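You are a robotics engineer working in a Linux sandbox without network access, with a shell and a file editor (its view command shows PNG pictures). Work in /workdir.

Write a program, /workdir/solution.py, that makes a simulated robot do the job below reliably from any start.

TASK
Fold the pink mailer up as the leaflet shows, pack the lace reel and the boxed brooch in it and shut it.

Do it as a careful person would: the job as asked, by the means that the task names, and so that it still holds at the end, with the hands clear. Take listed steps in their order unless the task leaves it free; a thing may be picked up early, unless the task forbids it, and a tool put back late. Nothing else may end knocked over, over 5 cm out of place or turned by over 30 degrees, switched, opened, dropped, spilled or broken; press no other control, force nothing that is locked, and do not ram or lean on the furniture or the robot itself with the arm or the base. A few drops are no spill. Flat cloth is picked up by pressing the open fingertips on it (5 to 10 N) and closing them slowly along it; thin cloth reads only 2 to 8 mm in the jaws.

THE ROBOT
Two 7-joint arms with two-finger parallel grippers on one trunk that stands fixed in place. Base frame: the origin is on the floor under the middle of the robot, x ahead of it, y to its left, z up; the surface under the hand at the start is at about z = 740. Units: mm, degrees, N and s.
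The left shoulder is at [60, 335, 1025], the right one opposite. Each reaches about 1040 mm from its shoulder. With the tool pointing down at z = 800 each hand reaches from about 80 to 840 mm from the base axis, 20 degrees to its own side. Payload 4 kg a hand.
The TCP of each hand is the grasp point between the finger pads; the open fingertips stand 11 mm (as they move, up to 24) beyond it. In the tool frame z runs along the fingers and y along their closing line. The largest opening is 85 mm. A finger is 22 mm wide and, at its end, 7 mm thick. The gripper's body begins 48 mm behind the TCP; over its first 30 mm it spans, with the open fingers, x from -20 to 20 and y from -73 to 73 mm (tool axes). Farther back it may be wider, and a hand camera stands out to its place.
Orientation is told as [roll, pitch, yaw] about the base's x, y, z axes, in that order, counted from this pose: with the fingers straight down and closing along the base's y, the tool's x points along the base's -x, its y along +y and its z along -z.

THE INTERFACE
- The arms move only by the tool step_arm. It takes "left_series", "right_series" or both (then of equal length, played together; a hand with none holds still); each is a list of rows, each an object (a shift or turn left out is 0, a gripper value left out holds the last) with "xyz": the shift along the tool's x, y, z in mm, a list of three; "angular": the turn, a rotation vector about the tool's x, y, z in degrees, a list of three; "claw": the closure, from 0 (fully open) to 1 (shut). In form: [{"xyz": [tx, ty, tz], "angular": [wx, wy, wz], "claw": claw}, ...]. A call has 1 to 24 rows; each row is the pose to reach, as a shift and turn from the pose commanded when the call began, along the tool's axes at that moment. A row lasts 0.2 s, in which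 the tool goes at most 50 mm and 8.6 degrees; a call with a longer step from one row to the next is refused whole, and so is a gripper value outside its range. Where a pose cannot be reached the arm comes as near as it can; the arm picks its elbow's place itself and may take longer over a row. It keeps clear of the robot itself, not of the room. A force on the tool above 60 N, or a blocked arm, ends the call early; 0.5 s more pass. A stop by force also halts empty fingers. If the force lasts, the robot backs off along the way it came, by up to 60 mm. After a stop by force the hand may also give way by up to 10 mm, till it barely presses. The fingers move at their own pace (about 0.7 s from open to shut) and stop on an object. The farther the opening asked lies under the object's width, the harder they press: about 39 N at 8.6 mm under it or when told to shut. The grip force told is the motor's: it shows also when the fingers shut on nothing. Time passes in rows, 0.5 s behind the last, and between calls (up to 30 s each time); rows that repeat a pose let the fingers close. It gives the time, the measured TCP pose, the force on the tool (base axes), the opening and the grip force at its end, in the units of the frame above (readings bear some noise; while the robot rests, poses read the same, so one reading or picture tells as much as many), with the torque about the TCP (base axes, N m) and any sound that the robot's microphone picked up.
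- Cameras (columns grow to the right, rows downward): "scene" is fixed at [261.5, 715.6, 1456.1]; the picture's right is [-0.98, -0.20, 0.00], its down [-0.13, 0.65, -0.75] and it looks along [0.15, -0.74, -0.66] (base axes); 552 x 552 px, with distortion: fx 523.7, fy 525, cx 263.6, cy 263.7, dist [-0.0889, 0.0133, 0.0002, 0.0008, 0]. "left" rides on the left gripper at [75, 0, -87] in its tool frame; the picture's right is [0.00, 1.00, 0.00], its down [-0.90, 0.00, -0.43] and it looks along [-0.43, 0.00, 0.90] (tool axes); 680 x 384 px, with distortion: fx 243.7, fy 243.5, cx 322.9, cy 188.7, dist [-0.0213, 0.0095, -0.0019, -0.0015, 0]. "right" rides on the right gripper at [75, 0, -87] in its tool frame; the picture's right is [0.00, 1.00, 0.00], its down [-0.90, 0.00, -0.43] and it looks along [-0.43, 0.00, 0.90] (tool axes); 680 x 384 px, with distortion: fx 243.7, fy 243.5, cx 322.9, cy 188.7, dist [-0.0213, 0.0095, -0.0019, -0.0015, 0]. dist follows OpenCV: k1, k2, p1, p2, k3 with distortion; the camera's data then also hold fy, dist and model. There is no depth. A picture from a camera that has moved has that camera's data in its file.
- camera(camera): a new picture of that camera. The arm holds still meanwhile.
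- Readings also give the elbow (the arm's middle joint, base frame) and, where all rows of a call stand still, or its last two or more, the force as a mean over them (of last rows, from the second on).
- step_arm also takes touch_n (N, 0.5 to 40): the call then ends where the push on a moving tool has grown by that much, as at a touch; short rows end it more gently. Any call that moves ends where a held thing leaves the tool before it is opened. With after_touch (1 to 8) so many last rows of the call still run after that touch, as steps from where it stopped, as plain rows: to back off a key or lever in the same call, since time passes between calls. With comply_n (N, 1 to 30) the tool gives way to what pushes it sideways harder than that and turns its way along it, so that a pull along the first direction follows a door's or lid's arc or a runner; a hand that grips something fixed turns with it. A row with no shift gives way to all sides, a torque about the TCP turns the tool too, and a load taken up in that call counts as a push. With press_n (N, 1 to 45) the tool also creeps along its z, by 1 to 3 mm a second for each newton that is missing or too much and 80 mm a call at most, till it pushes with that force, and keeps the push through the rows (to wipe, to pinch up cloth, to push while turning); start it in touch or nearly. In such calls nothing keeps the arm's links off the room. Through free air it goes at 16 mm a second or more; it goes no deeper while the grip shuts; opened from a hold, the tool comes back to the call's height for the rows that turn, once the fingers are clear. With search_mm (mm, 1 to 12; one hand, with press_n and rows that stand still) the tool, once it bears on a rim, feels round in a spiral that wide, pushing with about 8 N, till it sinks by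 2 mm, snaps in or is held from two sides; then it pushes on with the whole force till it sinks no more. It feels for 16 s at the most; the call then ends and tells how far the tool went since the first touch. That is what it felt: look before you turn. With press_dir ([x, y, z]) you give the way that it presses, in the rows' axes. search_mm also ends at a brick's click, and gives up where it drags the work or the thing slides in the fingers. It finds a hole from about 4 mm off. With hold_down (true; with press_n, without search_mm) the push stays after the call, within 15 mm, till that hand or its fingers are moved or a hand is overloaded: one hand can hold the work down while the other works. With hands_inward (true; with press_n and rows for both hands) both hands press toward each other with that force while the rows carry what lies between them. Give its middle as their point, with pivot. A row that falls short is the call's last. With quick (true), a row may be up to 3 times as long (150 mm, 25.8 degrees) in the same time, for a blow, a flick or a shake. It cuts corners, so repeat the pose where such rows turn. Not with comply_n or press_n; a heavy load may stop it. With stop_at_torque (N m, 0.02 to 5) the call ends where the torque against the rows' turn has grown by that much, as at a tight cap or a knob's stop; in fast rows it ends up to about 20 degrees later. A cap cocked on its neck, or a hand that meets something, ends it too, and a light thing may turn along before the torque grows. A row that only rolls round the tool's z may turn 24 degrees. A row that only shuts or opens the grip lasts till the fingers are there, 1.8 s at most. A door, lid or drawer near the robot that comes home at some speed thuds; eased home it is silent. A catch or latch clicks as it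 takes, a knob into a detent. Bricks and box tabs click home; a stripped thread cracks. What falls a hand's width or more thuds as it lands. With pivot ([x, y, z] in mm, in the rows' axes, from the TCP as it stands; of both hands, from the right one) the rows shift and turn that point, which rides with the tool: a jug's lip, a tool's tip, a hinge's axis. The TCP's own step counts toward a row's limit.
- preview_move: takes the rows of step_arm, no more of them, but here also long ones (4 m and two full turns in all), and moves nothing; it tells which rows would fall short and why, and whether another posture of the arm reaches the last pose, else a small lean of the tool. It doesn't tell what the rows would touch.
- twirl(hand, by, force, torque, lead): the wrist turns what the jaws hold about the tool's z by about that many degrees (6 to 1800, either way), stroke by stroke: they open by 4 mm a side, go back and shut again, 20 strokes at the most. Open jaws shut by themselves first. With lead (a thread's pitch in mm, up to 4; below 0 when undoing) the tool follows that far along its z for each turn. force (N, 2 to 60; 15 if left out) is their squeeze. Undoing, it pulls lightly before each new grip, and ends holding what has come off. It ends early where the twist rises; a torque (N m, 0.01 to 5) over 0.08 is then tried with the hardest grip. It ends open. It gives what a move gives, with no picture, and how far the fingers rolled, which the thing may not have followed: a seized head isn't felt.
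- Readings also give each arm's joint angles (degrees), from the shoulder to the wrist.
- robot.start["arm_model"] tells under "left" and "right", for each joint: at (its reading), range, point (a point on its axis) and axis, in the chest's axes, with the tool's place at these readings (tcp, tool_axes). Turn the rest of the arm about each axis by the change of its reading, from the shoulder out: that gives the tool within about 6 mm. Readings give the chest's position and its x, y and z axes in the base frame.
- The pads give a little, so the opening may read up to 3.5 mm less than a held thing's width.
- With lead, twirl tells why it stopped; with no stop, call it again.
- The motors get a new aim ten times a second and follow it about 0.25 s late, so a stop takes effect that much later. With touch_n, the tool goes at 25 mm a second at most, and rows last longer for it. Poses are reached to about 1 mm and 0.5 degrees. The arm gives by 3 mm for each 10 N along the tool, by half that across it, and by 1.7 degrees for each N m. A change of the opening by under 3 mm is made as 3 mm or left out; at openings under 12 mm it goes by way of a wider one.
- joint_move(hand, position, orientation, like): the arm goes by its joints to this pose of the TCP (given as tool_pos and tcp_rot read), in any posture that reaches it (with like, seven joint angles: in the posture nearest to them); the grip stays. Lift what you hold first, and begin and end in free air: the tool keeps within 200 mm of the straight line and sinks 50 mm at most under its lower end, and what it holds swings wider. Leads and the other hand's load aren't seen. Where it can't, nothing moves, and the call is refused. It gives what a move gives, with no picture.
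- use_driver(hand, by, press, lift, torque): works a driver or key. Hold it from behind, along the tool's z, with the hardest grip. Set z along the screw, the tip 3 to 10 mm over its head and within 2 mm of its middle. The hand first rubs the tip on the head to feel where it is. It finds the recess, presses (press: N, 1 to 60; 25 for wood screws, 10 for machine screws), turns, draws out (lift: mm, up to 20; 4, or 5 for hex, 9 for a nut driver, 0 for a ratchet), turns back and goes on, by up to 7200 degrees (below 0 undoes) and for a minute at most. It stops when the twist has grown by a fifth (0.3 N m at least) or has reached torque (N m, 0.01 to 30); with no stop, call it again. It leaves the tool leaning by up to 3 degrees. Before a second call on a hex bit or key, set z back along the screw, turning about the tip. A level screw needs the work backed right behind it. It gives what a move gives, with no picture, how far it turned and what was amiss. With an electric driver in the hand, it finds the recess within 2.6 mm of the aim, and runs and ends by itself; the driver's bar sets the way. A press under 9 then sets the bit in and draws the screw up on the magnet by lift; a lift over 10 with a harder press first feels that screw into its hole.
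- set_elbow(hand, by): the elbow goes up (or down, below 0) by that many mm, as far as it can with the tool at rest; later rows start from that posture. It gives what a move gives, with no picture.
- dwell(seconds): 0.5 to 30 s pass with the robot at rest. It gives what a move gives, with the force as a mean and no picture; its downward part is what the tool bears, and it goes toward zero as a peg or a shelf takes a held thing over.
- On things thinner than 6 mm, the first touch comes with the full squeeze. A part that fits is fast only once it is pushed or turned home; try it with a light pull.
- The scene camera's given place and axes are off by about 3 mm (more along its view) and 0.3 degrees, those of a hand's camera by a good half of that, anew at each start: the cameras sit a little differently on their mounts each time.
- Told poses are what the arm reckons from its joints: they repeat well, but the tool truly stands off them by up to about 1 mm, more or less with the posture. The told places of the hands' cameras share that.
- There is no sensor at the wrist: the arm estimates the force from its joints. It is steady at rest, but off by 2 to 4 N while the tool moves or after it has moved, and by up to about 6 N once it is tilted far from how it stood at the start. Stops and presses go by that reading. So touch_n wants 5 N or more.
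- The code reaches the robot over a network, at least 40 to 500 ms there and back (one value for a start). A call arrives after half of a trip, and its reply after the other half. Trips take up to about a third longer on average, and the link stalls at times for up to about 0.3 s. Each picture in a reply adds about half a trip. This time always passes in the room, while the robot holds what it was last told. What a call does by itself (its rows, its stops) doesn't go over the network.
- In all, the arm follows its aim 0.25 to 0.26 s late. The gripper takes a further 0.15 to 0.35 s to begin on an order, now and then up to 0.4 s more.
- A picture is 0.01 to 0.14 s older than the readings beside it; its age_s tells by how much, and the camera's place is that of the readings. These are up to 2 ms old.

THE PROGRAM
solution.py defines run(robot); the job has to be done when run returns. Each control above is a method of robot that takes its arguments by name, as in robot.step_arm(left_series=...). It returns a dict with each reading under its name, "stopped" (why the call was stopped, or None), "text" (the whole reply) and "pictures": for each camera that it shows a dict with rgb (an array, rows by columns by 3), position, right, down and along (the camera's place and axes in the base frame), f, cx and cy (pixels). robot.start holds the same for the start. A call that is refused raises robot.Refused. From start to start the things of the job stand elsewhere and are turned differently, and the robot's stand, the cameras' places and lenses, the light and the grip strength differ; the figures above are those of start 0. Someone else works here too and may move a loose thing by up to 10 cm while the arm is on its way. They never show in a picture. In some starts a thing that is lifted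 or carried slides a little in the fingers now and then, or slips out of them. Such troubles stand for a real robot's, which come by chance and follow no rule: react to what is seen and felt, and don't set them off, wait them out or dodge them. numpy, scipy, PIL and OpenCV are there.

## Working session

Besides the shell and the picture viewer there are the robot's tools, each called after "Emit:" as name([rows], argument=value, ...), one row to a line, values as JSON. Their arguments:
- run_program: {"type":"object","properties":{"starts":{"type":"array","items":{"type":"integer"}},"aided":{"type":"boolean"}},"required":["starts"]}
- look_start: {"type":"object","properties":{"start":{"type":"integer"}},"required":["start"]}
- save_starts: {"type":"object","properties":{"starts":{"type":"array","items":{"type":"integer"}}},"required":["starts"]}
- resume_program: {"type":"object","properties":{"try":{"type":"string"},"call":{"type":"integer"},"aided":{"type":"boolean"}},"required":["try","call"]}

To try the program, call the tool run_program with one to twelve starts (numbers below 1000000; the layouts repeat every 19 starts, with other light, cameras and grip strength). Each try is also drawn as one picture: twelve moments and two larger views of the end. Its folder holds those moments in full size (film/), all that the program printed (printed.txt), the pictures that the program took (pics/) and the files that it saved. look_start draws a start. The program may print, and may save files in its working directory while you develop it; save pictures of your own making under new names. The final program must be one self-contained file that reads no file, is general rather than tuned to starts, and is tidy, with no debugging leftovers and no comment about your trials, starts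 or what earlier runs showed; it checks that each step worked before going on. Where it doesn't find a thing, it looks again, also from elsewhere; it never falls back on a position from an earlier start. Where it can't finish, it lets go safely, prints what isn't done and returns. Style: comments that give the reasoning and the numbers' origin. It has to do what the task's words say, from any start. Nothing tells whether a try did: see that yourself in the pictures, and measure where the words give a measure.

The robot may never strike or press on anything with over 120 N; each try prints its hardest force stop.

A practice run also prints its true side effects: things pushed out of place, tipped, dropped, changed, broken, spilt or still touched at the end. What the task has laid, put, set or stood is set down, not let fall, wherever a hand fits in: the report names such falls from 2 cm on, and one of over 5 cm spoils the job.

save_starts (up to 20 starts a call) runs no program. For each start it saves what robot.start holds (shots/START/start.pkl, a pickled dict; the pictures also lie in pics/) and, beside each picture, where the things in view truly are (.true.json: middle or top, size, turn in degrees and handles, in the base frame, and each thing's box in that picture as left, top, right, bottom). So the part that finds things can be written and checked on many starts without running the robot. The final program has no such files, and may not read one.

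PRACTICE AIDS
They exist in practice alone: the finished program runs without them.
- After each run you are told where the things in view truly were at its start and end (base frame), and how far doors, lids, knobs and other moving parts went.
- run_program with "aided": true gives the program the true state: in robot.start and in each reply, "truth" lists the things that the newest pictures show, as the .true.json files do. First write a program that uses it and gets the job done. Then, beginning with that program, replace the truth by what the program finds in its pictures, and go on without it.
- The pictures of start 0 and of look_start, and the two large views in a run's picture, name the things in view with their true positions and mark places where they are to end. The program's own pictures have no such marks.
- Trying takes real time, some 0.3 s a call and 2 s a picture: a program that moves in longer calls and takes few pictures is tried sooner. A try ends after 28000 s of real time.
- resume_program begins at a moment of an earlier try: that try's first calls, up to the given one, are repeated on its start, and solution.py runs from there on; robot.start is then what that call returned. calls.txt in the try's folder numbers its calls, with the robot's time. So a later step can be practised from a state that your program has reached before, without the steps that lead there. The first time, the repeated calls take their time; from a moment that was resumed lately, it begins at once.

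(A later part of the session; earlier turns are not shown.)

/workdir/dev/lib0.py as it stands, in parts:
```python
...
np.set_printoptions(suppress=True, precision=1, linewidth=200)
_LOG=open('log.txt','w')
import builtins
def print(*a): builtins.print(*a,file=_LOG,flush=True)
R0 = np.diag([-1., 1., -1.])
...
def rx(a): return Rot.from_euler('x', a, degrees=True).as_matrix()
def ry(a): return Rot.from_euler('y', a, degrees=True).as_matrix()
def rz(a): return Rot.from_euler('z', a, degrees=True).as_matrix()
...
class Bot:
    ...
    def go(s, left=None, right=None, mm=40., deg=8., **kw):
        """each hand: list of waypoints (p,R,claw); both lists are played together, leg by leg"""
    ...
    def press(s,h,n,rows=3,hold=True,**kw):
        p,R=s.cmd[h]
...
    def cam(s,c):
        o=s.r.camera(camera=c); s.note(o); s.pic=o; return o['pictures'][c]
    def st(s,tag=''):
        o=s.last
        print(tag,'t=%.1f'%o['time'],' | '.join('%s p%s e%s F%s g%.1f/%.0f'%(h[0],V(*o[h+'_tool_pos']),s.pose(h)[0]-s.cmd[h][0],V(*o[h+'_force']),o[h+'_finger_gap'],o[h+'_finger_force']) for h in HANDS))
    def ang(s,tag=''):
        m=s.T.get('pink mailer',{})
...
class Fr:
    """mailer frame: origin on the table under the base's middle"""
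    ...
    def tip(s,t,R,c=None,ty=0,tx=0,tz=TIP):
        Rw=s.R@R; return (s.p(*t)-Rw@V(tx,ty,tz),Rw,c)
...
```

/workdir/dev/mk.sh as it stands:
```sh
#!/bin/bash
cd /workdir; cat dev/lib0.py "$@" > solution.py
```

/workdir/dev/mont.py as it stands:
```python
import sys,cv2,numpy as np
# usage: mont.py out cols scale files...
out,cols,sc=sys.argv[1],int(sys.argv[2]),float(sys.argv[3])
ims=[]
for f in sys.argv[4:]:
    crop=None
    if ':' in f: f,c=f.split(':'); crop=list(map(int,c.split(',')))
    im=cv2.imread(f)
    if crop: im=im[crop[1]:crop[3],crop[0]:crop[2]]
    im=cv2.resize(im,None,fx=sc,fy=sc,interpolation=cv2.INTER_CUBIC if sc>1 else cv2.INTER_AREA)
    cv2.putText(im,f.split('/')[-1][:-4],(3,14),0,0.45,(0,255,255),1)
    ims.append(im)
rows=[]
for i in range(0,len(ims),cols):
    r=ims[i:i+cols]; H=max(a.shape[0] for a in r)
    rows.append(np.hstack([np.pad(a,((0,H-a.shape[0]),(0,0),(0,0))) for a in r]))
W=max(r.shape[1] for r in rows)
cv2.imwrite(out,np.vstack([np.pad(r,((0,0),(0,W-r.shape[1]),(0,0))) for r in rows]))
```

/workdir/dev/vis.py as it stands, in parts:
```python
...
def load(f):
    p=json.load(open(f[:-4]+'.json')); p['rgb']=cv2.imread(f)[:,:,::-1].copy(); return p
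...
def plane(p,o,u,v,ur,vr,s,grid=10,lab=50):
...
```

```bash
cd /workdir
cat > dev/geo.py <<'EOF'
import numpy as np, cv2
from scipy.spatial.transform import Rotation as Rot
from scipy.spatial import cKDTree
def V(*a): return np.array(a,float)
def boxpts(x,y,z,s=3.):
    g=[np.linspace(a,b,max(2,int(abs(b-a)/s)+1)) for a,b in (x,y,z)]
    P=np.stack(np.meshgrid(*g,indexing='ij'),-1)
    m=np.ones(P.shape[:3],bool); m[1:-1,1:-1,1:-1]=False
    return P[m]
def bar(a,b,r,hx):
    a,b=V(*a),V(*b); L=np.linalg.norm(b-a); u=(b-a)/L; n=V(-u[1],u[0])
    P=boxpts((-hx,hx),(-r*.7,L+r*.7),(-r,r)); yz=a+P[:,1:2]*u+P[:,2:3]*n
    return np.c_[P[:,0],yz]
def cyl(r,z0,z1):
    a,z=np.meshgrid(np.linspace(0,6.283,50),np.arange(z0,z1,5.)); return np.c_[r*np.cos(a.ravel()),r*np.sin(a.ravel()),z.ravel()]
def tipz(gap): return -32.7+np.sqrt(57.15**2-(gap/2-5.2+9.5)**2*0-(gap/2+0.0-5.0)**2*1.0) if False else 24-57.15*(np.cos(np.arcsin(4.5/57.15))-np.cos(np.arcsin((gap/2+4.5)/57.15)))*13/24.5
def grip(gap):
    g=gap/2; t=tipz(gap); P={'pad':[],'link':[]}
    for s in (1,-1):
        m=V(1,s,1); k=g/42.5
        P['pad']+=[boxpts((-11,11),(g,g+7),(t-37,t),2)*m, boxpts((-11,11),(g+7,g+13),(t-39,t-6),2)*m]
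        P['link']+=[bar((g+12,t-45),(g+24+3*k,t-47),6,14)*m, bar((g+24+3*k,t-47),(57+9*k**.5,-64-25*k),6,17)*m, bar((g+10,t-45),(13,-82),6,19)*m]
    P={k:np.vstack(v) for k,v in P.items()}
    P['palm']=np.vstack([boxpts((-20,20),(-22,22),(-70,-48)),boxpts((-20,20),(-42,42),(-100,-70))])
    P['body']=np.vstack([cyl(38,-215,-93),cyl(46,-355,-215)])
    P['block']=boxpts((-55,-30),(-18,18),(-125,-80))
    P['cam']=np.vstack([boxpts((66,101),(-15,15),(-117,-81)),boxpts((38,70),(-5,5),(-125,-102)),boxpts((38,82),(-45,45),(-180,-140),5)])
    return P
def mir(p): return [(x,-y) for x,y in p]
ear=[(54.5,79.8),(112,79.8),(111,103.5),(96.5,128),(58.5,128),(54.5,124)]
wing=[(116.5,72),(121,90),(131,105),(143,117),(157,127),(187,127),(206,72)]
PAN={'base':(None,None,None,[(-51.6,-83.2),(51.6,-83.2),(51.6,83.2),(-51.6,83.2)]),
 'fw':('base',(-51.6,0),(0,1),[(-113.5,-79.8),(-51.6,-79.8),(-51.6,79.8),(-113.5,79.8)]),
 'bw':('base',(51.6,0),(0,-1),[(114.8,-79.8),(51.6,-79.8),(51.6,79.8),(114.8,79.8)]),
 'l':('bw',(114.8,0),(0,-1),[(114.8,-72),(214.2,-72),(214.2,72),(114.8,72)]),
 'tf':('l',(214.2,0),(0,-1),[(214.2,-69),(255,-69),(266,-64),(270.4,-53),(270.4,53),(266,64),(255,69),(214.2,69)])}
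for n,s in (('l',1),('r',-1)):
    f=(lambda p:p) if s>0 else mir
    PAN[n+'be']=('bw',(0,s*79.8),(s,0),f(ear)); PAN[n+'fe']=('fw',(0,s*79.8),(s,0),f([(-x,y) for x,y in ear]))
    PAN[n+'lw']=('l',(0,s*72),(s,0),f(wing))
    PAN[n+'ow']=('base',(0,s*83.2),(s,0),f([(-53,83.2),(53,83.2),(53,146.3),(-53,146.3)]))
    PAN[n+'wt']=(n+'ow',(0,s*146.3),(s,0),f([(-49,146.3),(49,146.3),(49,153),(-49,153)]))
    PAN[n+'iw']=(n+'wt',(0,s*153),(s,0),f([(-48.5,153),(48.5,153),(46,214.5),(-46,214.5)]))
def xf(n,A):
    par,p,ax,_=PAN[n]
    if par is None: return np.eye(3),V(0,0,1.4)
    R,t=xf(par,A); Q=Rot.from_rotvec(V(*ax,0)*np.radians(A.get(n,0))).as_matrix(); p=V(*p,0)
    return R@Q, t+R@(p-Q@p)
def polydist(q,poly):
    poly=np.array(poly,float); a=poly; b=np.roll(poly,-1,0); d=b-a
    t=np.clip(((q[:,None]-a)*d).sum(-1)/(d*d).sum(-1),0,1); e=q[:,None]-a-t[...,None]*d
    cr=d[:,0]*(q[:,None,1]-a[:,1])-d[:,1]*(q[:,None,0]-a[:,0]); ins=(cr>=0).all(1)|(cr<=0).all(1)
    return np.where(ins,0,np.linalg.norm(e,axis=-1).min(1))
def world(p,R,gap): return {k:v@R.T+p for k,v in grip(gap).items()}
def clear(p,R,gap,A,lim=8,skip=()):
    out=[]
    for k,W in world(p,R,gap).items():
        if W[:,2].min()<lim: out.append('%s-table %.0f'%(k,W[:,2].min()))
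        for n in PAN:
            if n in skip: continue
            Q,t=xf(n,A); q=(W-t)@Q; q=q[abs(q[:,2])<lim+2]
            if len(q):
                d=np.hypot(polydist(q[:,:2],PAN[n][3]),q[:,2]).min()-1.4
                if d<lim: out.append('%s-%s %.0f'%(k,n,d))
    return ', '.join(out)
def hands(a,b):
    A=np.vstack(list(world(*a).values())); B=np.vstack(list(world(*b).values()))
    return cKDTree(A).query(B)[0].min()
def draw(H,A,fn=None,sc=1.1):
    ims=[]
    for (u,v,o) in ((V(1,0,0),V(0,0,-1),(200,300)),(V(0,-1,0),V(0,0,-1),(250,300)),(V(0,-1,0),V(-1,0,0),(250,200))):
        im=np.full((int(340*sc),int(500*sc),3),255,np.uint8); pr=lambda X:(np.c_[X@u+o[0],X@v+o[1]]*sc).astype(np.int32)
        for i,h in enumerate(H):
            for k,W in world(*h).items():
                q=pr(W); m=(q[:,0]>=0)&(q[:,0]<im.shape[1])&(q[:,1]>=0)&(q[:,1]<im.shape[0]); im[q[m,1],q[m,0]]=((0,0,0),(200,80,0))[i%2]
        for n in PAN:
            Q,t=xf(n,A); P=np.c_[np.array(PAN[n][3]),np.zeros(len(PAN[n][3]))]@Q.T+t
            cv2.polylines(im,[pr(P)],True,(160,60,255),1)
        ims.append(im)
    im=np.hstack(ims)
    if fn: cv2.imwrite(fn,im)
    return im
EOF
cat > dev/e5.py <<'EOF'
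def run(robot):
    b=Bot(robot); M=Fr((376,-24.5),-1.2)
    RL=ry(25)@R0
    b.go(left=M.tip((35,0,40),RL,0,tz=11), right=M.tip((-122,-35,90),R0,1))
    b.go(left=M.tip((35,0,9),RL,0,tz=11)); b.cam('left')
    b.press('left',25); b.st('press')
    def trial(name,R,c,**k):
        print('==',name)
        T=lambda x,z: M.tip((x,-35,z),R,c,**k)
        b.go(right=[T(-121,25),T(-121,5)]); b.go(right=[T(-120,-1.5),T(-109,-1.5)],mm=3); b.st('in')
        b.go(right=[T(-109,3),T(-108,15)],mm=3); b.st('up'); b.ang()
        b.go(right=T(-130,15),mm=20); b.ang()
    trial('xface',ry(3)@R0,1,tx=-11)
    trial('xface lean 12',ry(12)@R0,1,tx=-11)
    trial('outer lean 12',ry(12)@rz(-90)@R0,1,ty=7)
EOF
cat > dev/t1.py <<'EOF'
import sys; sys.path.insert(0,'/workdir/dev')
from geo import *
exec(open('/workdir/dev/lib0.py').read().replace("_LOG=open('log.txt','w')","_LOG=sys.stdout"))
M=Fr((0,0),0); M.c[2]=0
def H(t,gap): return (t[0],t[1],gap)
EOF
python3 -c "
exec(open('dev/t1.py').read())
print([tipz(g) for g in (0,20,54,85)])
L=H(M.tip((35,0,3),ry(25)@R0,tz=11),85)
for R,k in ((ry(3)@R0,dict(tx=-11)),(ry(12)@R0,dict(tx=-11)),(ry(12)@rz(-90)@R0,dict(ty=7))):
    r=H(M.tip((-113,-35,0),R,**k),0); print(R.ravel(),hands(L,r))
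draw([L,r],{},'v/a.png')
"
```

```text
[np.float64(24.0), np.float64(23.101879055664792), np.float64(19.071981229948385), np.float64(11.021681411598136)]
[-1.   0.  -0.1  0.   1.   0.   0.1  0.  -1. ] 44.50353149233962
[-1.   0.  -0.2  0.   1.   0.   0.2  0.  -1. ] 22.51533606396428
[-0.   1.  -0.2  1.   0.   0.   0.  -0.2 -1. ] 31.74498848128662
```

View /workdir/v/a.png

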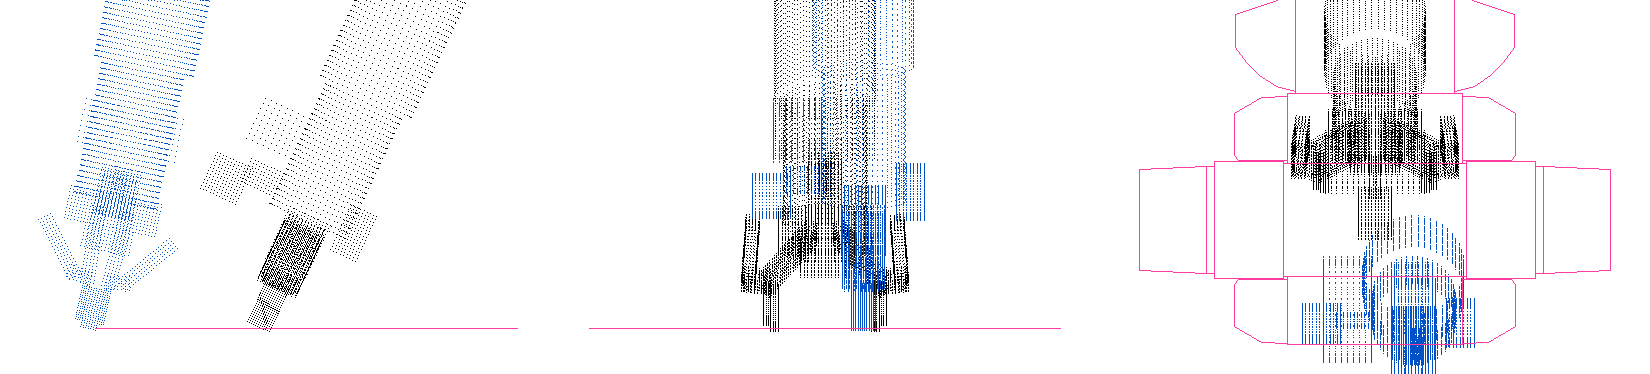

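```bash
cd /workdir
python3 -c "
import sys; sys.path.insert(0,'dev')
from vis import *
ims=[]
for i in range(19):
    im=None
    for c in ('scene','left','right'):
        a=plane(load(f'shots/{i}/pics/000_{c}.png'),[0,0,740],[0,-1,0],[-1,0,0],(-500,500),(-900,-150),0.33,grid=0)
        if im is None: im=a
        else:
            m=(im.min(2)<45)&(a.min(2)>45); im[m]=a[m]
    for x in range(200,900,100):
        cv2.line(im,(160,int((900-x)*.33)),(170,int((900-x)*.33)),(0,255,255)); 
    cv2.putText(im,str(i),(3,15),0,.5,(0,255,255)); ims.append(im)
ims.append(im*0)
cv2.imwrite('v/a.png',np.vstack([np.hstack(ims[r*5:r*5+5]) for r in range(4)]))
"
```

```text
(no output)
```

View /workdir/v/a.png

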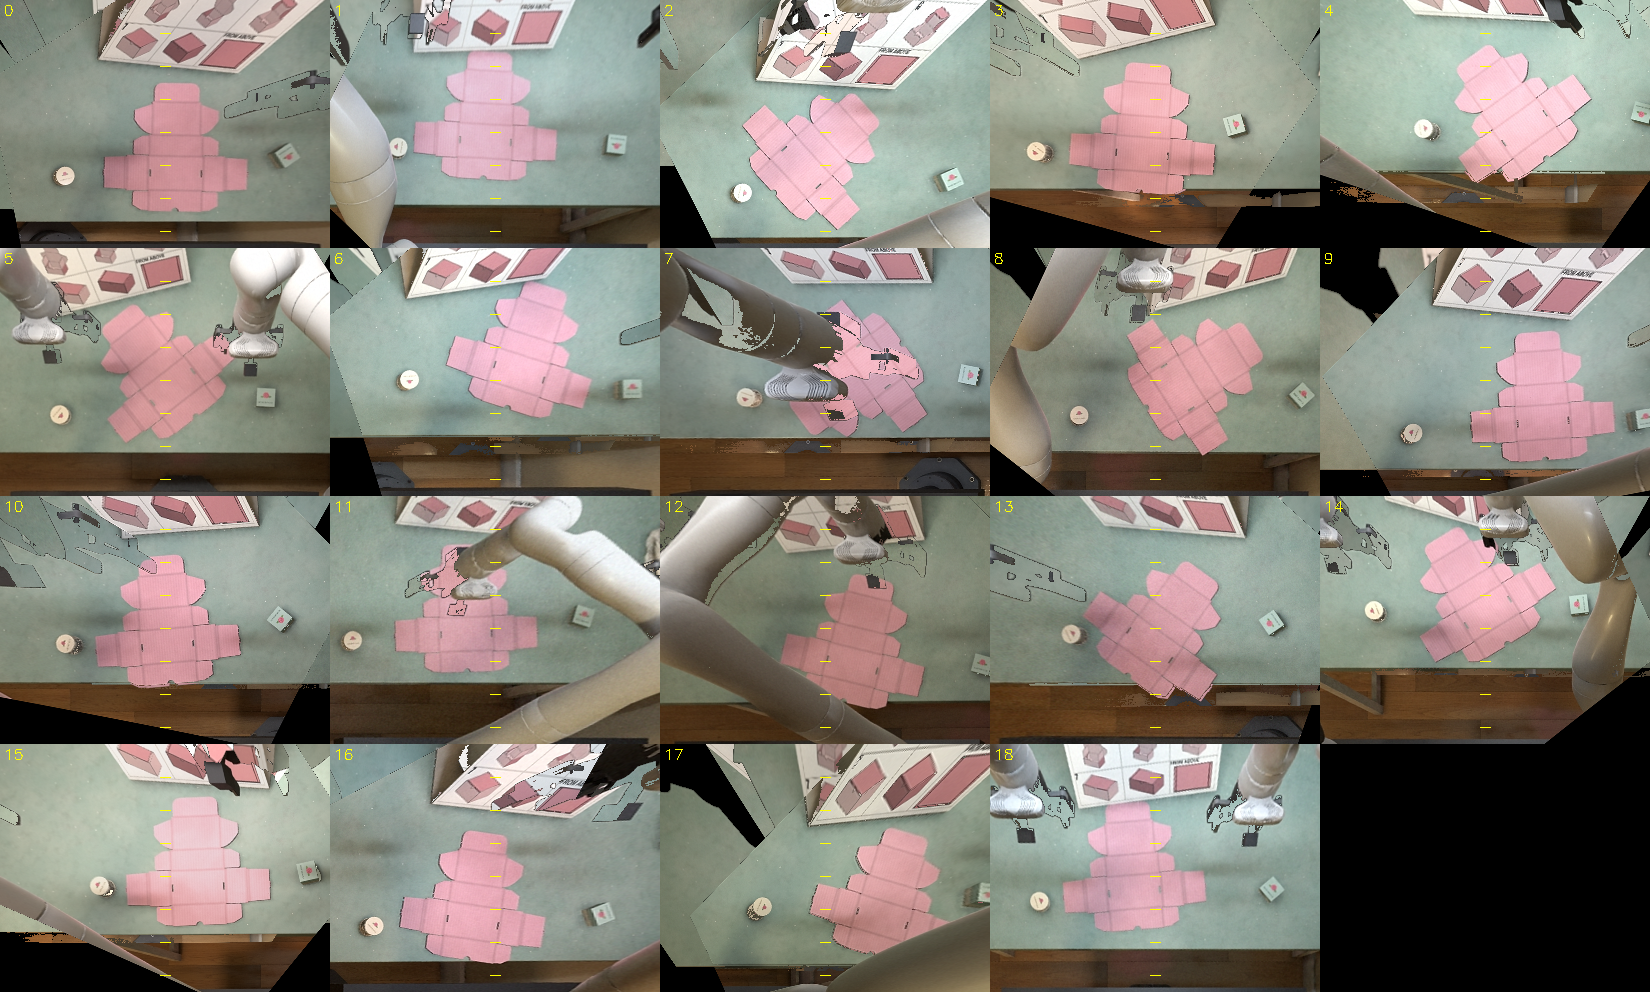

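```bash
cd /workdir; cat >> dev/lib0.py <<'EOF'
_B=np.array([[0,1,0],[0,0,1],[1,0,0.]]); _S=np.diag([1.,-1,1])
def side(s,el,roll=0,back=0):
    """hand of side s (-1 right,+1 left) coming from its own side; roll 0 camera on top, 90 camera to the front"""
    R=rz(back)@rx(-el)@ry(-roll)@_B
    return R if s<0 else _S@R@_S
def tipz(gap): return 24-30.3*(0.997-np.sqrt(1-((gap/2+4.5)/57.15)**2))
def claw(gap): return float(np.clip(1-gap/85.,0,1))
EOF
cat > dev/e5.py <<'EOF'
def run(robot):
    b=Bot(robot); M=Fr((376,-24.5),-1.2)
    RL=side(1,55,90)
    b.go(left=M.tip((20,30,40),RL,1), right=M.tip((-122,-35,70),R0,1))
    b.go(left=M.tip((20,30,9),RL,1)); b.cam('right')
    b.press('left',30); b.st('press')
    def trial(name,R,c,**k):
        print('==',name)
        T=lambda x,z: M.tip((x,-35,z),R,c,**k)
        b.go(right=[T(-121,20),T(-121,5)]); b.go(right=[T(-120,-1.5),T(-109,-1.5)],mm=3); b.st('in')
        b.go(right=[T(-109,3),T(-108,15)],mm=4); b.st('up'); b.ang()
        b.go(right=T(-130,15),mm=30); b.ang()
        b.go(right=[T(-130,30),T(-90,30),T(-90,4),T(-90,20)]); b.ang()
    trial('xface lean 8',ry(8)@R0,1,tx=-11)
    trial('outer lean 8',ry(8)@rz(-90)@R0,1,ty=7)
    b.go(left=M.tip((20,60,80),RL,1),right=M.tip((0,-130,120),side(-1,90),1)); b.st(); print(b.last['right_joint angles'])
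    b.go(left=M.tip((-25,55,30),side(1,30),1),right=M.tip((200,-100,50),side(-1,10),1)); b.st(); print(b.last['right_joint angles'],b.last['right_elbow'],b.last['left_joint angles'],b.last['left_elbow'])
    b.go(right=M.tip((-100,-110,40),side(-1,15),1)); b.st(); print(b.last['right_joint angles'],b.last['right_elbow']); b.cam('scene'); b.cam('right')
EOF
dev/mk.sh dev/e5.py; python3 -c "
exec(open('dev/t1.py').read())
print(side(-1,90,90),side(1,90,90),side(1,90,0),ry(8)@rz(-90)@R0,tipz(0),tipz(85))"
```

```text
[[-1.  0.  0.]
 [ 0.  1.  0.]
 [ 0.  0. -1.]] [[-1. -0.  0.]
 [-0.  1. -0.]
 [ 0. -0. -1.]] [[ 0. -1.  0.]
 [-1.  0. -0.]
 [ 0.  0. -1.]] [[-0.   1.  -0.1]
 [ 1.   0.   0. ]
 [ 0.  -0.1 -1. ]] 23.99682376696434 11.028986356505865
```

Emit:
run_program(starts=[0], aided=true)

```text
start 0: the program ran to its end; ended at 34 s after 19 calls; force stops 0; side effects: none; picture: runs/011_start0/film.png
truly, at the start (base frame, mm): pink mailer middle [376.0, -24.0, 741.0], turned -91.0 degrees; lace reel middle [366.0, 316.0, 749.0], turned -76.0 degrees; pink mailer inside top [380.0, -24.0, 743.0], turned -91.0 degrees; boxed brooch middle [427.0, -339.0, 749.0], turned 124.0 degrees; pink mailer right back ear middle [455.0, -128.0, 741.0], turned to 0.0 degrees (shut 90.0, open 0.0); pink mailer right inner wall middle [373.0, -208.0, 741.0], turned to -0.0 degrees (shut 90.0, open 0.0); pink mailer right lid wing middle [538.0, -122.0, 741.0], turned to 0.0 degrees (shut 90.0, open 0.0); pink mailer right wall top middle [373.0, -174.0, 741.0], turned to -0.0 degrees (shut 90.0, open 0.0); pink mailer left inner wall middle [379.0, 160.0, 741.0], turned to -0.0 degrees (shut 90.0, open 0.0); pink mailer left wall top middle [378.0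, 126.0, 741.0], turned to -0.0 degrees (shut 90.0, open 0.0); pink mailer left back ear middle [459.0, 77.0, 741.0], turned to 0.0 degrees (shut 90.0, open 0.0); pink mailer left outer wall middle [378.0, 91.0, 741.0], turned to -0.0 degrees (shut 90.0, open 0.0); pink mailer right outer wall middle [374.0, -139.0, 741.0], turned to -0.0 degrees (shut 90.0, open 0.0); pink mailer left lid wing middle [542.0, 68.0, 741.0], turned to 0.0 degrees (shut 90.0, open 0.0); pink mailer left front ear middle [296.0, 80.0, 741.0], turned to -0.0 degrees (shut 90.0, open 0.0); pink mailer back wall middle [459.0, -26.0, 741.0], turned to -0.0 degrees (shut 90.0, open 0.0)
truly, at the end (base frame, mm): pink mailer middle [377.0, -23.0, 741.0], turned -90.0 degrees; lace reel middle [366.0, 316.0, 749.0], turned -76.0 degrees; pink mailer inside top [381.0, -23.0, 743.0], turned -90.0 degrees; boxed brooch middle [427.0, -339.0, 749.0], turned 124.0 degrees; pink mailer left outer wall middle [377.0, 92.0, 742.0], turned to 0.0 degrees (shut 90.0, open 0.0); pink mailer right front ear middle [294.0, -125.0, 742.0], turned to -0.0 degrees (shut 90.0, open 0.0); pink mailer left front ear middle [296.0, 80.0, 742.0], turned to 0.0 degrees (shut 90.0, open 0.0); pink mailer left wall top middle [378.0, 126.0, 742.0], turned to -0.0 degrees (shut 90.0, open 0.0); pink mailer front wall middle [294.0, -23.0, 742.0], turned to 0.1 degrees (shut 90.0, open 0.0); pink mailer right outer wall middle [376.0, -138.0, 742.0], turned to 0.1 degrees (shut 90.0, open 0.0); pink mailer right wall top middle [375.0, -173.0, 742.0], turned to -0.0 degrees (shut 90.0, open 0.0); pink mailer left back ear middle [459.0, 79.0, 742.0], turned to 0.1 degrees (shut 90.0, open 0.0); pink mailer left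 inner wall middle [378.0, 160.0, 742.0], turned to -0.0 degrees (shut 90.0, open 0.0); pink mailer right inner wall middle [375.0, -207.0, 742.0], turned to -0.0 degrees (shut 90.0, open 0.0); pink mailer back wall middle [460.0, -24.0, 742.0], turned to 0.0 degrees (shut 90.0, open 0.0); pink mailer right back ear middle [457.0, -126.0, 742.0], turned to 0.0 degrees (shut 90.0, open 0.0)
truly, parts that move: pink mailer right back ear turns from 90 (shut) to 0 (open) degrees: 0 at the start, 0 to 0 on the way, 0 at the end; pink mailer right inner wall turns from 90 (shut) to 0 (open) degrees: -0 at the start, -0 to -0 on the way, -0 at the end; pink mailer right lid wing turns from 90 (shut) to 0 (open) degrees: 0 at the start, 0 to 0 on the way, -0 at the end; pink mailer right wall top turns from 90 (shut) to 0 (open) degrees: -0 at the start, -0 to -0 on the way, -0 at the end; pink mailer left inner wall turns from 90 (shut) to 0 (open) degrees: -0 at the start, -0 to -0 on the way, -0 at the end; pink mailer left wall top turns from 90 (shut) to 0 (open) degrees: -0 at the start, -0 to -0 on the way, -0 at the end; pink mailer left back ear turns from 90 (shut) to 0 (open) degrees: 0 at the start, 0 to 0.1 on the way, 0.1 at the end; pink mailer left outer wall turns from 90 (shut) to 0 (open) degrees: -0 at the start, -0 to -0 on the way, 0 at the end
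```

```bash
/workdir/dev/L
```

```text
/workdir/runs/011_start0
press t=5.5 l p[397.7  19.1 763.8] e[0. 0. 0.] F[-3.   6.9 25.9] g0.0/31 | r p[252.8 -56.9 833.9] e[-0.5  0.  -0.1] F[-0.6 -0.8  1.9] g0.0/28
== xface lean 8
in t=9.2 l p[397.8  19.  763.8] e[ 0.1 -0.1  0. ] F[-3.2  7.7 30.7] g0.0/31 | r p[253.5 -56.8 765. ] e[-5.2  0.3  1.2] F[-9.8 -0.9  6.3] g0.0/29
up t=11.3 l p[398.4  19.1 763.9] e[0.7 0.  0.1] F[-3.   7.3 30. ] g0.0/31 | r p[259.1 -56.6 780.7] e[-0.6  0.5  0.4] F[-1.  -0.8 -0.6] g0.0/28
 [377.0, -25.0, 741.0] -91.0 0 
 [377.0, -25.0, 741.0] -91.0 0 
 [377.0, -25.0, 741.0] -91.0 0 
== outer lean 8
in t=19.6 l p[398.6  18.9 763.9] e[ 0.9 -0.2  0.1] F[-2.8  7.  30.1] g0.0/31 | r p[259.8 -56.8 764.1] e[-2.9  0.3  0.9] F[-6.8  1.6  3.7] g0.0/28
up t=21.7 l p[398.8  18.7 763.9] e[ 1.1 -0.4  0.1] F[-2.7  6.5 30. ] g0.0/31 | r p[262.9 -57.  780.1] e[-0.8  0.2  0.4] F[-0.5  0.5  0. ] g0.0/28
 [377.0, -25.0, 741.0] -90.0 0 
 [377.0, -25.0, 741.0] -90.0 0 
 [377.0, -25.0, 741.0] -90.0 0 
 t=26.4 l p[397.6  48.2 827.1] e[  0.1  -0.6 -12.6] F[-0.4  2.  -1.5] g0.0/30 | r p[ 373.2 -155.5  884.1] e[-0.1 -1.   0.1] F[-1.7  1.1  0.5] g0.0/29
[10.6, 21.5, -23.5, 116.3, 11.9, 44.1, 47.8]
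 t=29.9 l p[351.8  51.5 770. ] e[ -0.8  -0.3 -12. ] F[-0.3  3.2 -0.8] g0.0/31 | r p[ 573.7 -152.3  794. ] e[ 0.3 -0.  -0.2] F[-0.8  1.9  4.2] g0.0/28
[-45.0, 95.0, -61.4, 82.6, -10.5, 49.8, 119.8] [350.8, -632.8, 994.0] [-38.7, 84.8, -57.0, 130.9, -14.9, -4.4, 121.5] [381.0, 598.1, 1068.1]
 t=32.5 l p[352.   51.4 769.8] e[ -0.6  -0.4 -12.2] F[ 0.2  2.9 -1.6] g0.0/31 | r p[ 272.6 -155.   786.8] e[-0.6  0.6  0.6] F[-0.2  3.3  4.9] g0.0/28
[-71.1, 94.3, -45.8, 135.8, 0.2, 16.4, 131.9] [189.2, -729.9, 998.0]
```

```bash
cd /workdir; ls dev runs; cat dev/lib0.py
```

```text
dev:
L
e1.py
e2.py
e3.py
e4.py
e5.py
geo.py
lib0.py
mk.sh
mont.py
t1.py
vis.py

runs:
002_start0
003_start0
004_start0
005_start0
006_start0
007_start0
008_start0
009_start0
010_start0
011_start0
import numpy as np, cv2, time, os, json
from scipy.spatial.transform import Rotation as Rot
np.set_printoptions(suppress=True, precision=1, linewidth=200)
_LOG=open('log.txt','w')
import builtins
def print(*a): builtins.print(*a,file=_LOG,flush=True)
R0 = np.diag([-1., 1., -1.])
def V(*a): return np.array(a, float)
def unit(v): v=np.asarray(v,float); return v/np.linalg.norm(v)
def rx(a): return Rot.from_euler('x', a, degrees=True).as_matrix()
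def ry(a): return Rot.from_euler('y', a, degrees=True).as_matrix()
def rz(a): return Rot.from_euler('z', a, degrees=True).as_matrix()
def rv(axis,a): return Rot.from_rotvec(unit(axis)*np.radians(a)).as_matrix()
def rpy(r): return Rot.from_euler('xyz', r, degrees=True).as_matrix() @ R0
def to_rpy(R): return Rot.from_matrix(R @ R0.T).as_euler('xyz', degrees=True)
def frame(z, y):
    z=unit(z); y=np.asarray(y,float); y=unit(y-z*(y@z)); return np.c_[np.cross(y,z), y, z]
HANDS=('left','right')
class Bot:
    def __init__(s, robot):
        s.r=robot; s.last=robot.start; s.cmd={}; s.claw={}; s.T={}
        for h in HANDS: s.sync(h); s.claw[h]=None
        s.note(robot.start)
    def note(s, o):
        for t in o.get('truth',[]) or []: s.T[t['name']]=t
    def pose(s,h): return V(*s.last[h+'_tool_pos']), rpy(s.last[h+'_tcp_rot'])
    def sync(s,h): s.cmd[h]=s.pose(h)
    def force(s,h): return V(*s.last[h+'_force'])
    def rows(s, paths, **kw):
        """paths: hand -> list of (p,R,claw)"""
        n=max(len(p) for p in paths.values())
        for i in range(0,n,24):
            a={}
            end={}
            for h,path in paths.items():
                path=(list(path)+[path[-1]]*(n-len(path)))[i:i+24]
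                p0,Q=s.cmd[h]; rows=[]
                for p,R,c in path:
                    row={'xyz':(Q.T@(p-p0)).tolist(),'angular':Rot.from_matrix(Q.T@R).as_rotvec(degrees=True).tolist()}
                    if c is not None: row['claw']=float(c); s.claw[h]=c
                    rows.append(row)
                a[h+'_series']=rows; end[h]=path[-1][:2]
            s.last=s.r.step_arm(**a,**kw); s.note(s.last)
            s.cmd.update(end)
            if s.last['stopped']:
                print('  stopped:',s.last['stopped'][:90])
                for h in paths: s.sync(h)
                return False
            if 'press_n' in kw or 'comply_n' in kw:
                for h in paths: s.sync(h)
        return True
    def go(s, left=None, right=None, mm=40., deg=8., **kw):
        """each hand: list of waypoints (p,R,claw); both lists are played together, leg by leg"""
        W={h:(w if isinstance(w,list) else [w]) for h,w in (('left',left),('right',right)) if w is not None}
        n=max(len(w) for w in W.values()); cur={h:s.cmd[h] for h in W}; out={h:[] for h in W}
        for k in range(n):
            tg={}; m=1
            for h,w in W.items():
                t=w[min(k,len(w)-1)]; p=cur[h][0] if t[0] is None else np.asarray(t[0],float); R=cur[h][1] if t[1] is None else t[1]
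                d=Rot.from_matrix(cur[h][1].T@R).as_rotvec()
                tg[h]=(p,R,t[2] if len(t)>2 else None,d)
                m=max(m,int(np.ceil(max(np.linalg.norm(p-cur[h][0])/mm,np.degrees(np.linalg.norm(d))/deg)-1e-6)))
            for h,(p,R,c,d) in tg.items():
                for j in range(1,m+1):
                    out[h].append((cur[h][0]+(p-cur[h][0])*j/m, cur[h][1]@Rot.from_rotvec(d*j/m).as_matrix(), c))
                cur[h]=(p,R)
        return s.rows(out,**kw)
    def press(s,h,n,rows=3,hold=True,**kw):
        p,R=s.cmd[h]
        return s.rows({h:[(p,R,None)]*rows},press_n=n,hold_down=hold,press_dir=(R.T@V(0,0,-1)).tolist(),**kw)
    def cam(s,c):
        o=s.r.camera(camera=c); s.note(o); s.pic=o; return o['pictures'][c]
    def st(s,tag=''):
        o=s.last
        print(tag,'t=%.1f'%o['time'],' | '.join('%s p%s e%s F%s g%.1f/%.0f'%(h[0],V(*o[h+'_tool_pos']),s.pose(h)[0]-s.cmd[h][0],V(*o[h+'_force']),o[h+'_finger_gap'],o[h+'_finger_force']) for h in HANDS))
    def ang(s,tag=''):
        m=s.T.get('pink mailer',{})
        print(tag,m.get('centre'),m.get('yaw'),m.get('tilt'),' '.join('%s=%.0f'%(''.join(w[0] for w in n.split()[2:]),t['now']) for n,t in sorted(s.T.items()) if abs(t.get('now',0))>0.5))
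TIP=24.
class Fr:
    """mailer frame: origin on the table under the base's middle"""
    def __init__(s,c,yaw): s.c=V(c[0],c[1],740.); s.R=rz(yaw); s.yaw=yaw
    def p(s,*a): return s.c+s.R@V(*a)
    def tip(s,t,R,c=None,ty=0,tx=0,tz=TIP):
        Rw=s.R@R; return (s.p(*t)-Rw@V(tx,ty,tz),Rw,c)
    def inv(s,p): return s.R.T@(np.asarray(p,float)-s.c)
def true_frame(b):
    m=b.T['pink mailer']; return Fr(m['centre'],m['yaw']+90)
_B=np.array([[0,1,0],[0,0,1],[1,0,0.]]); _S=np.diag([1.,-1,1])
def side(s,el,roll=0,back=0):
    """hand of side s (-1 right,+1 left) coming from its own side; roll 0 camera on top, 90 camera to the front"""
    R=rz(back)@rx(-el)@ry(-roll)@_B
    return R if s<0 else _S@R@_S
def tipz(gap): return 24-30.3*(0.997-np.sqrt(1-((gap/2+4.5)/57.15)**2))
def claw(gap): return float(np.clip(1-gap/85.,0,1))
```

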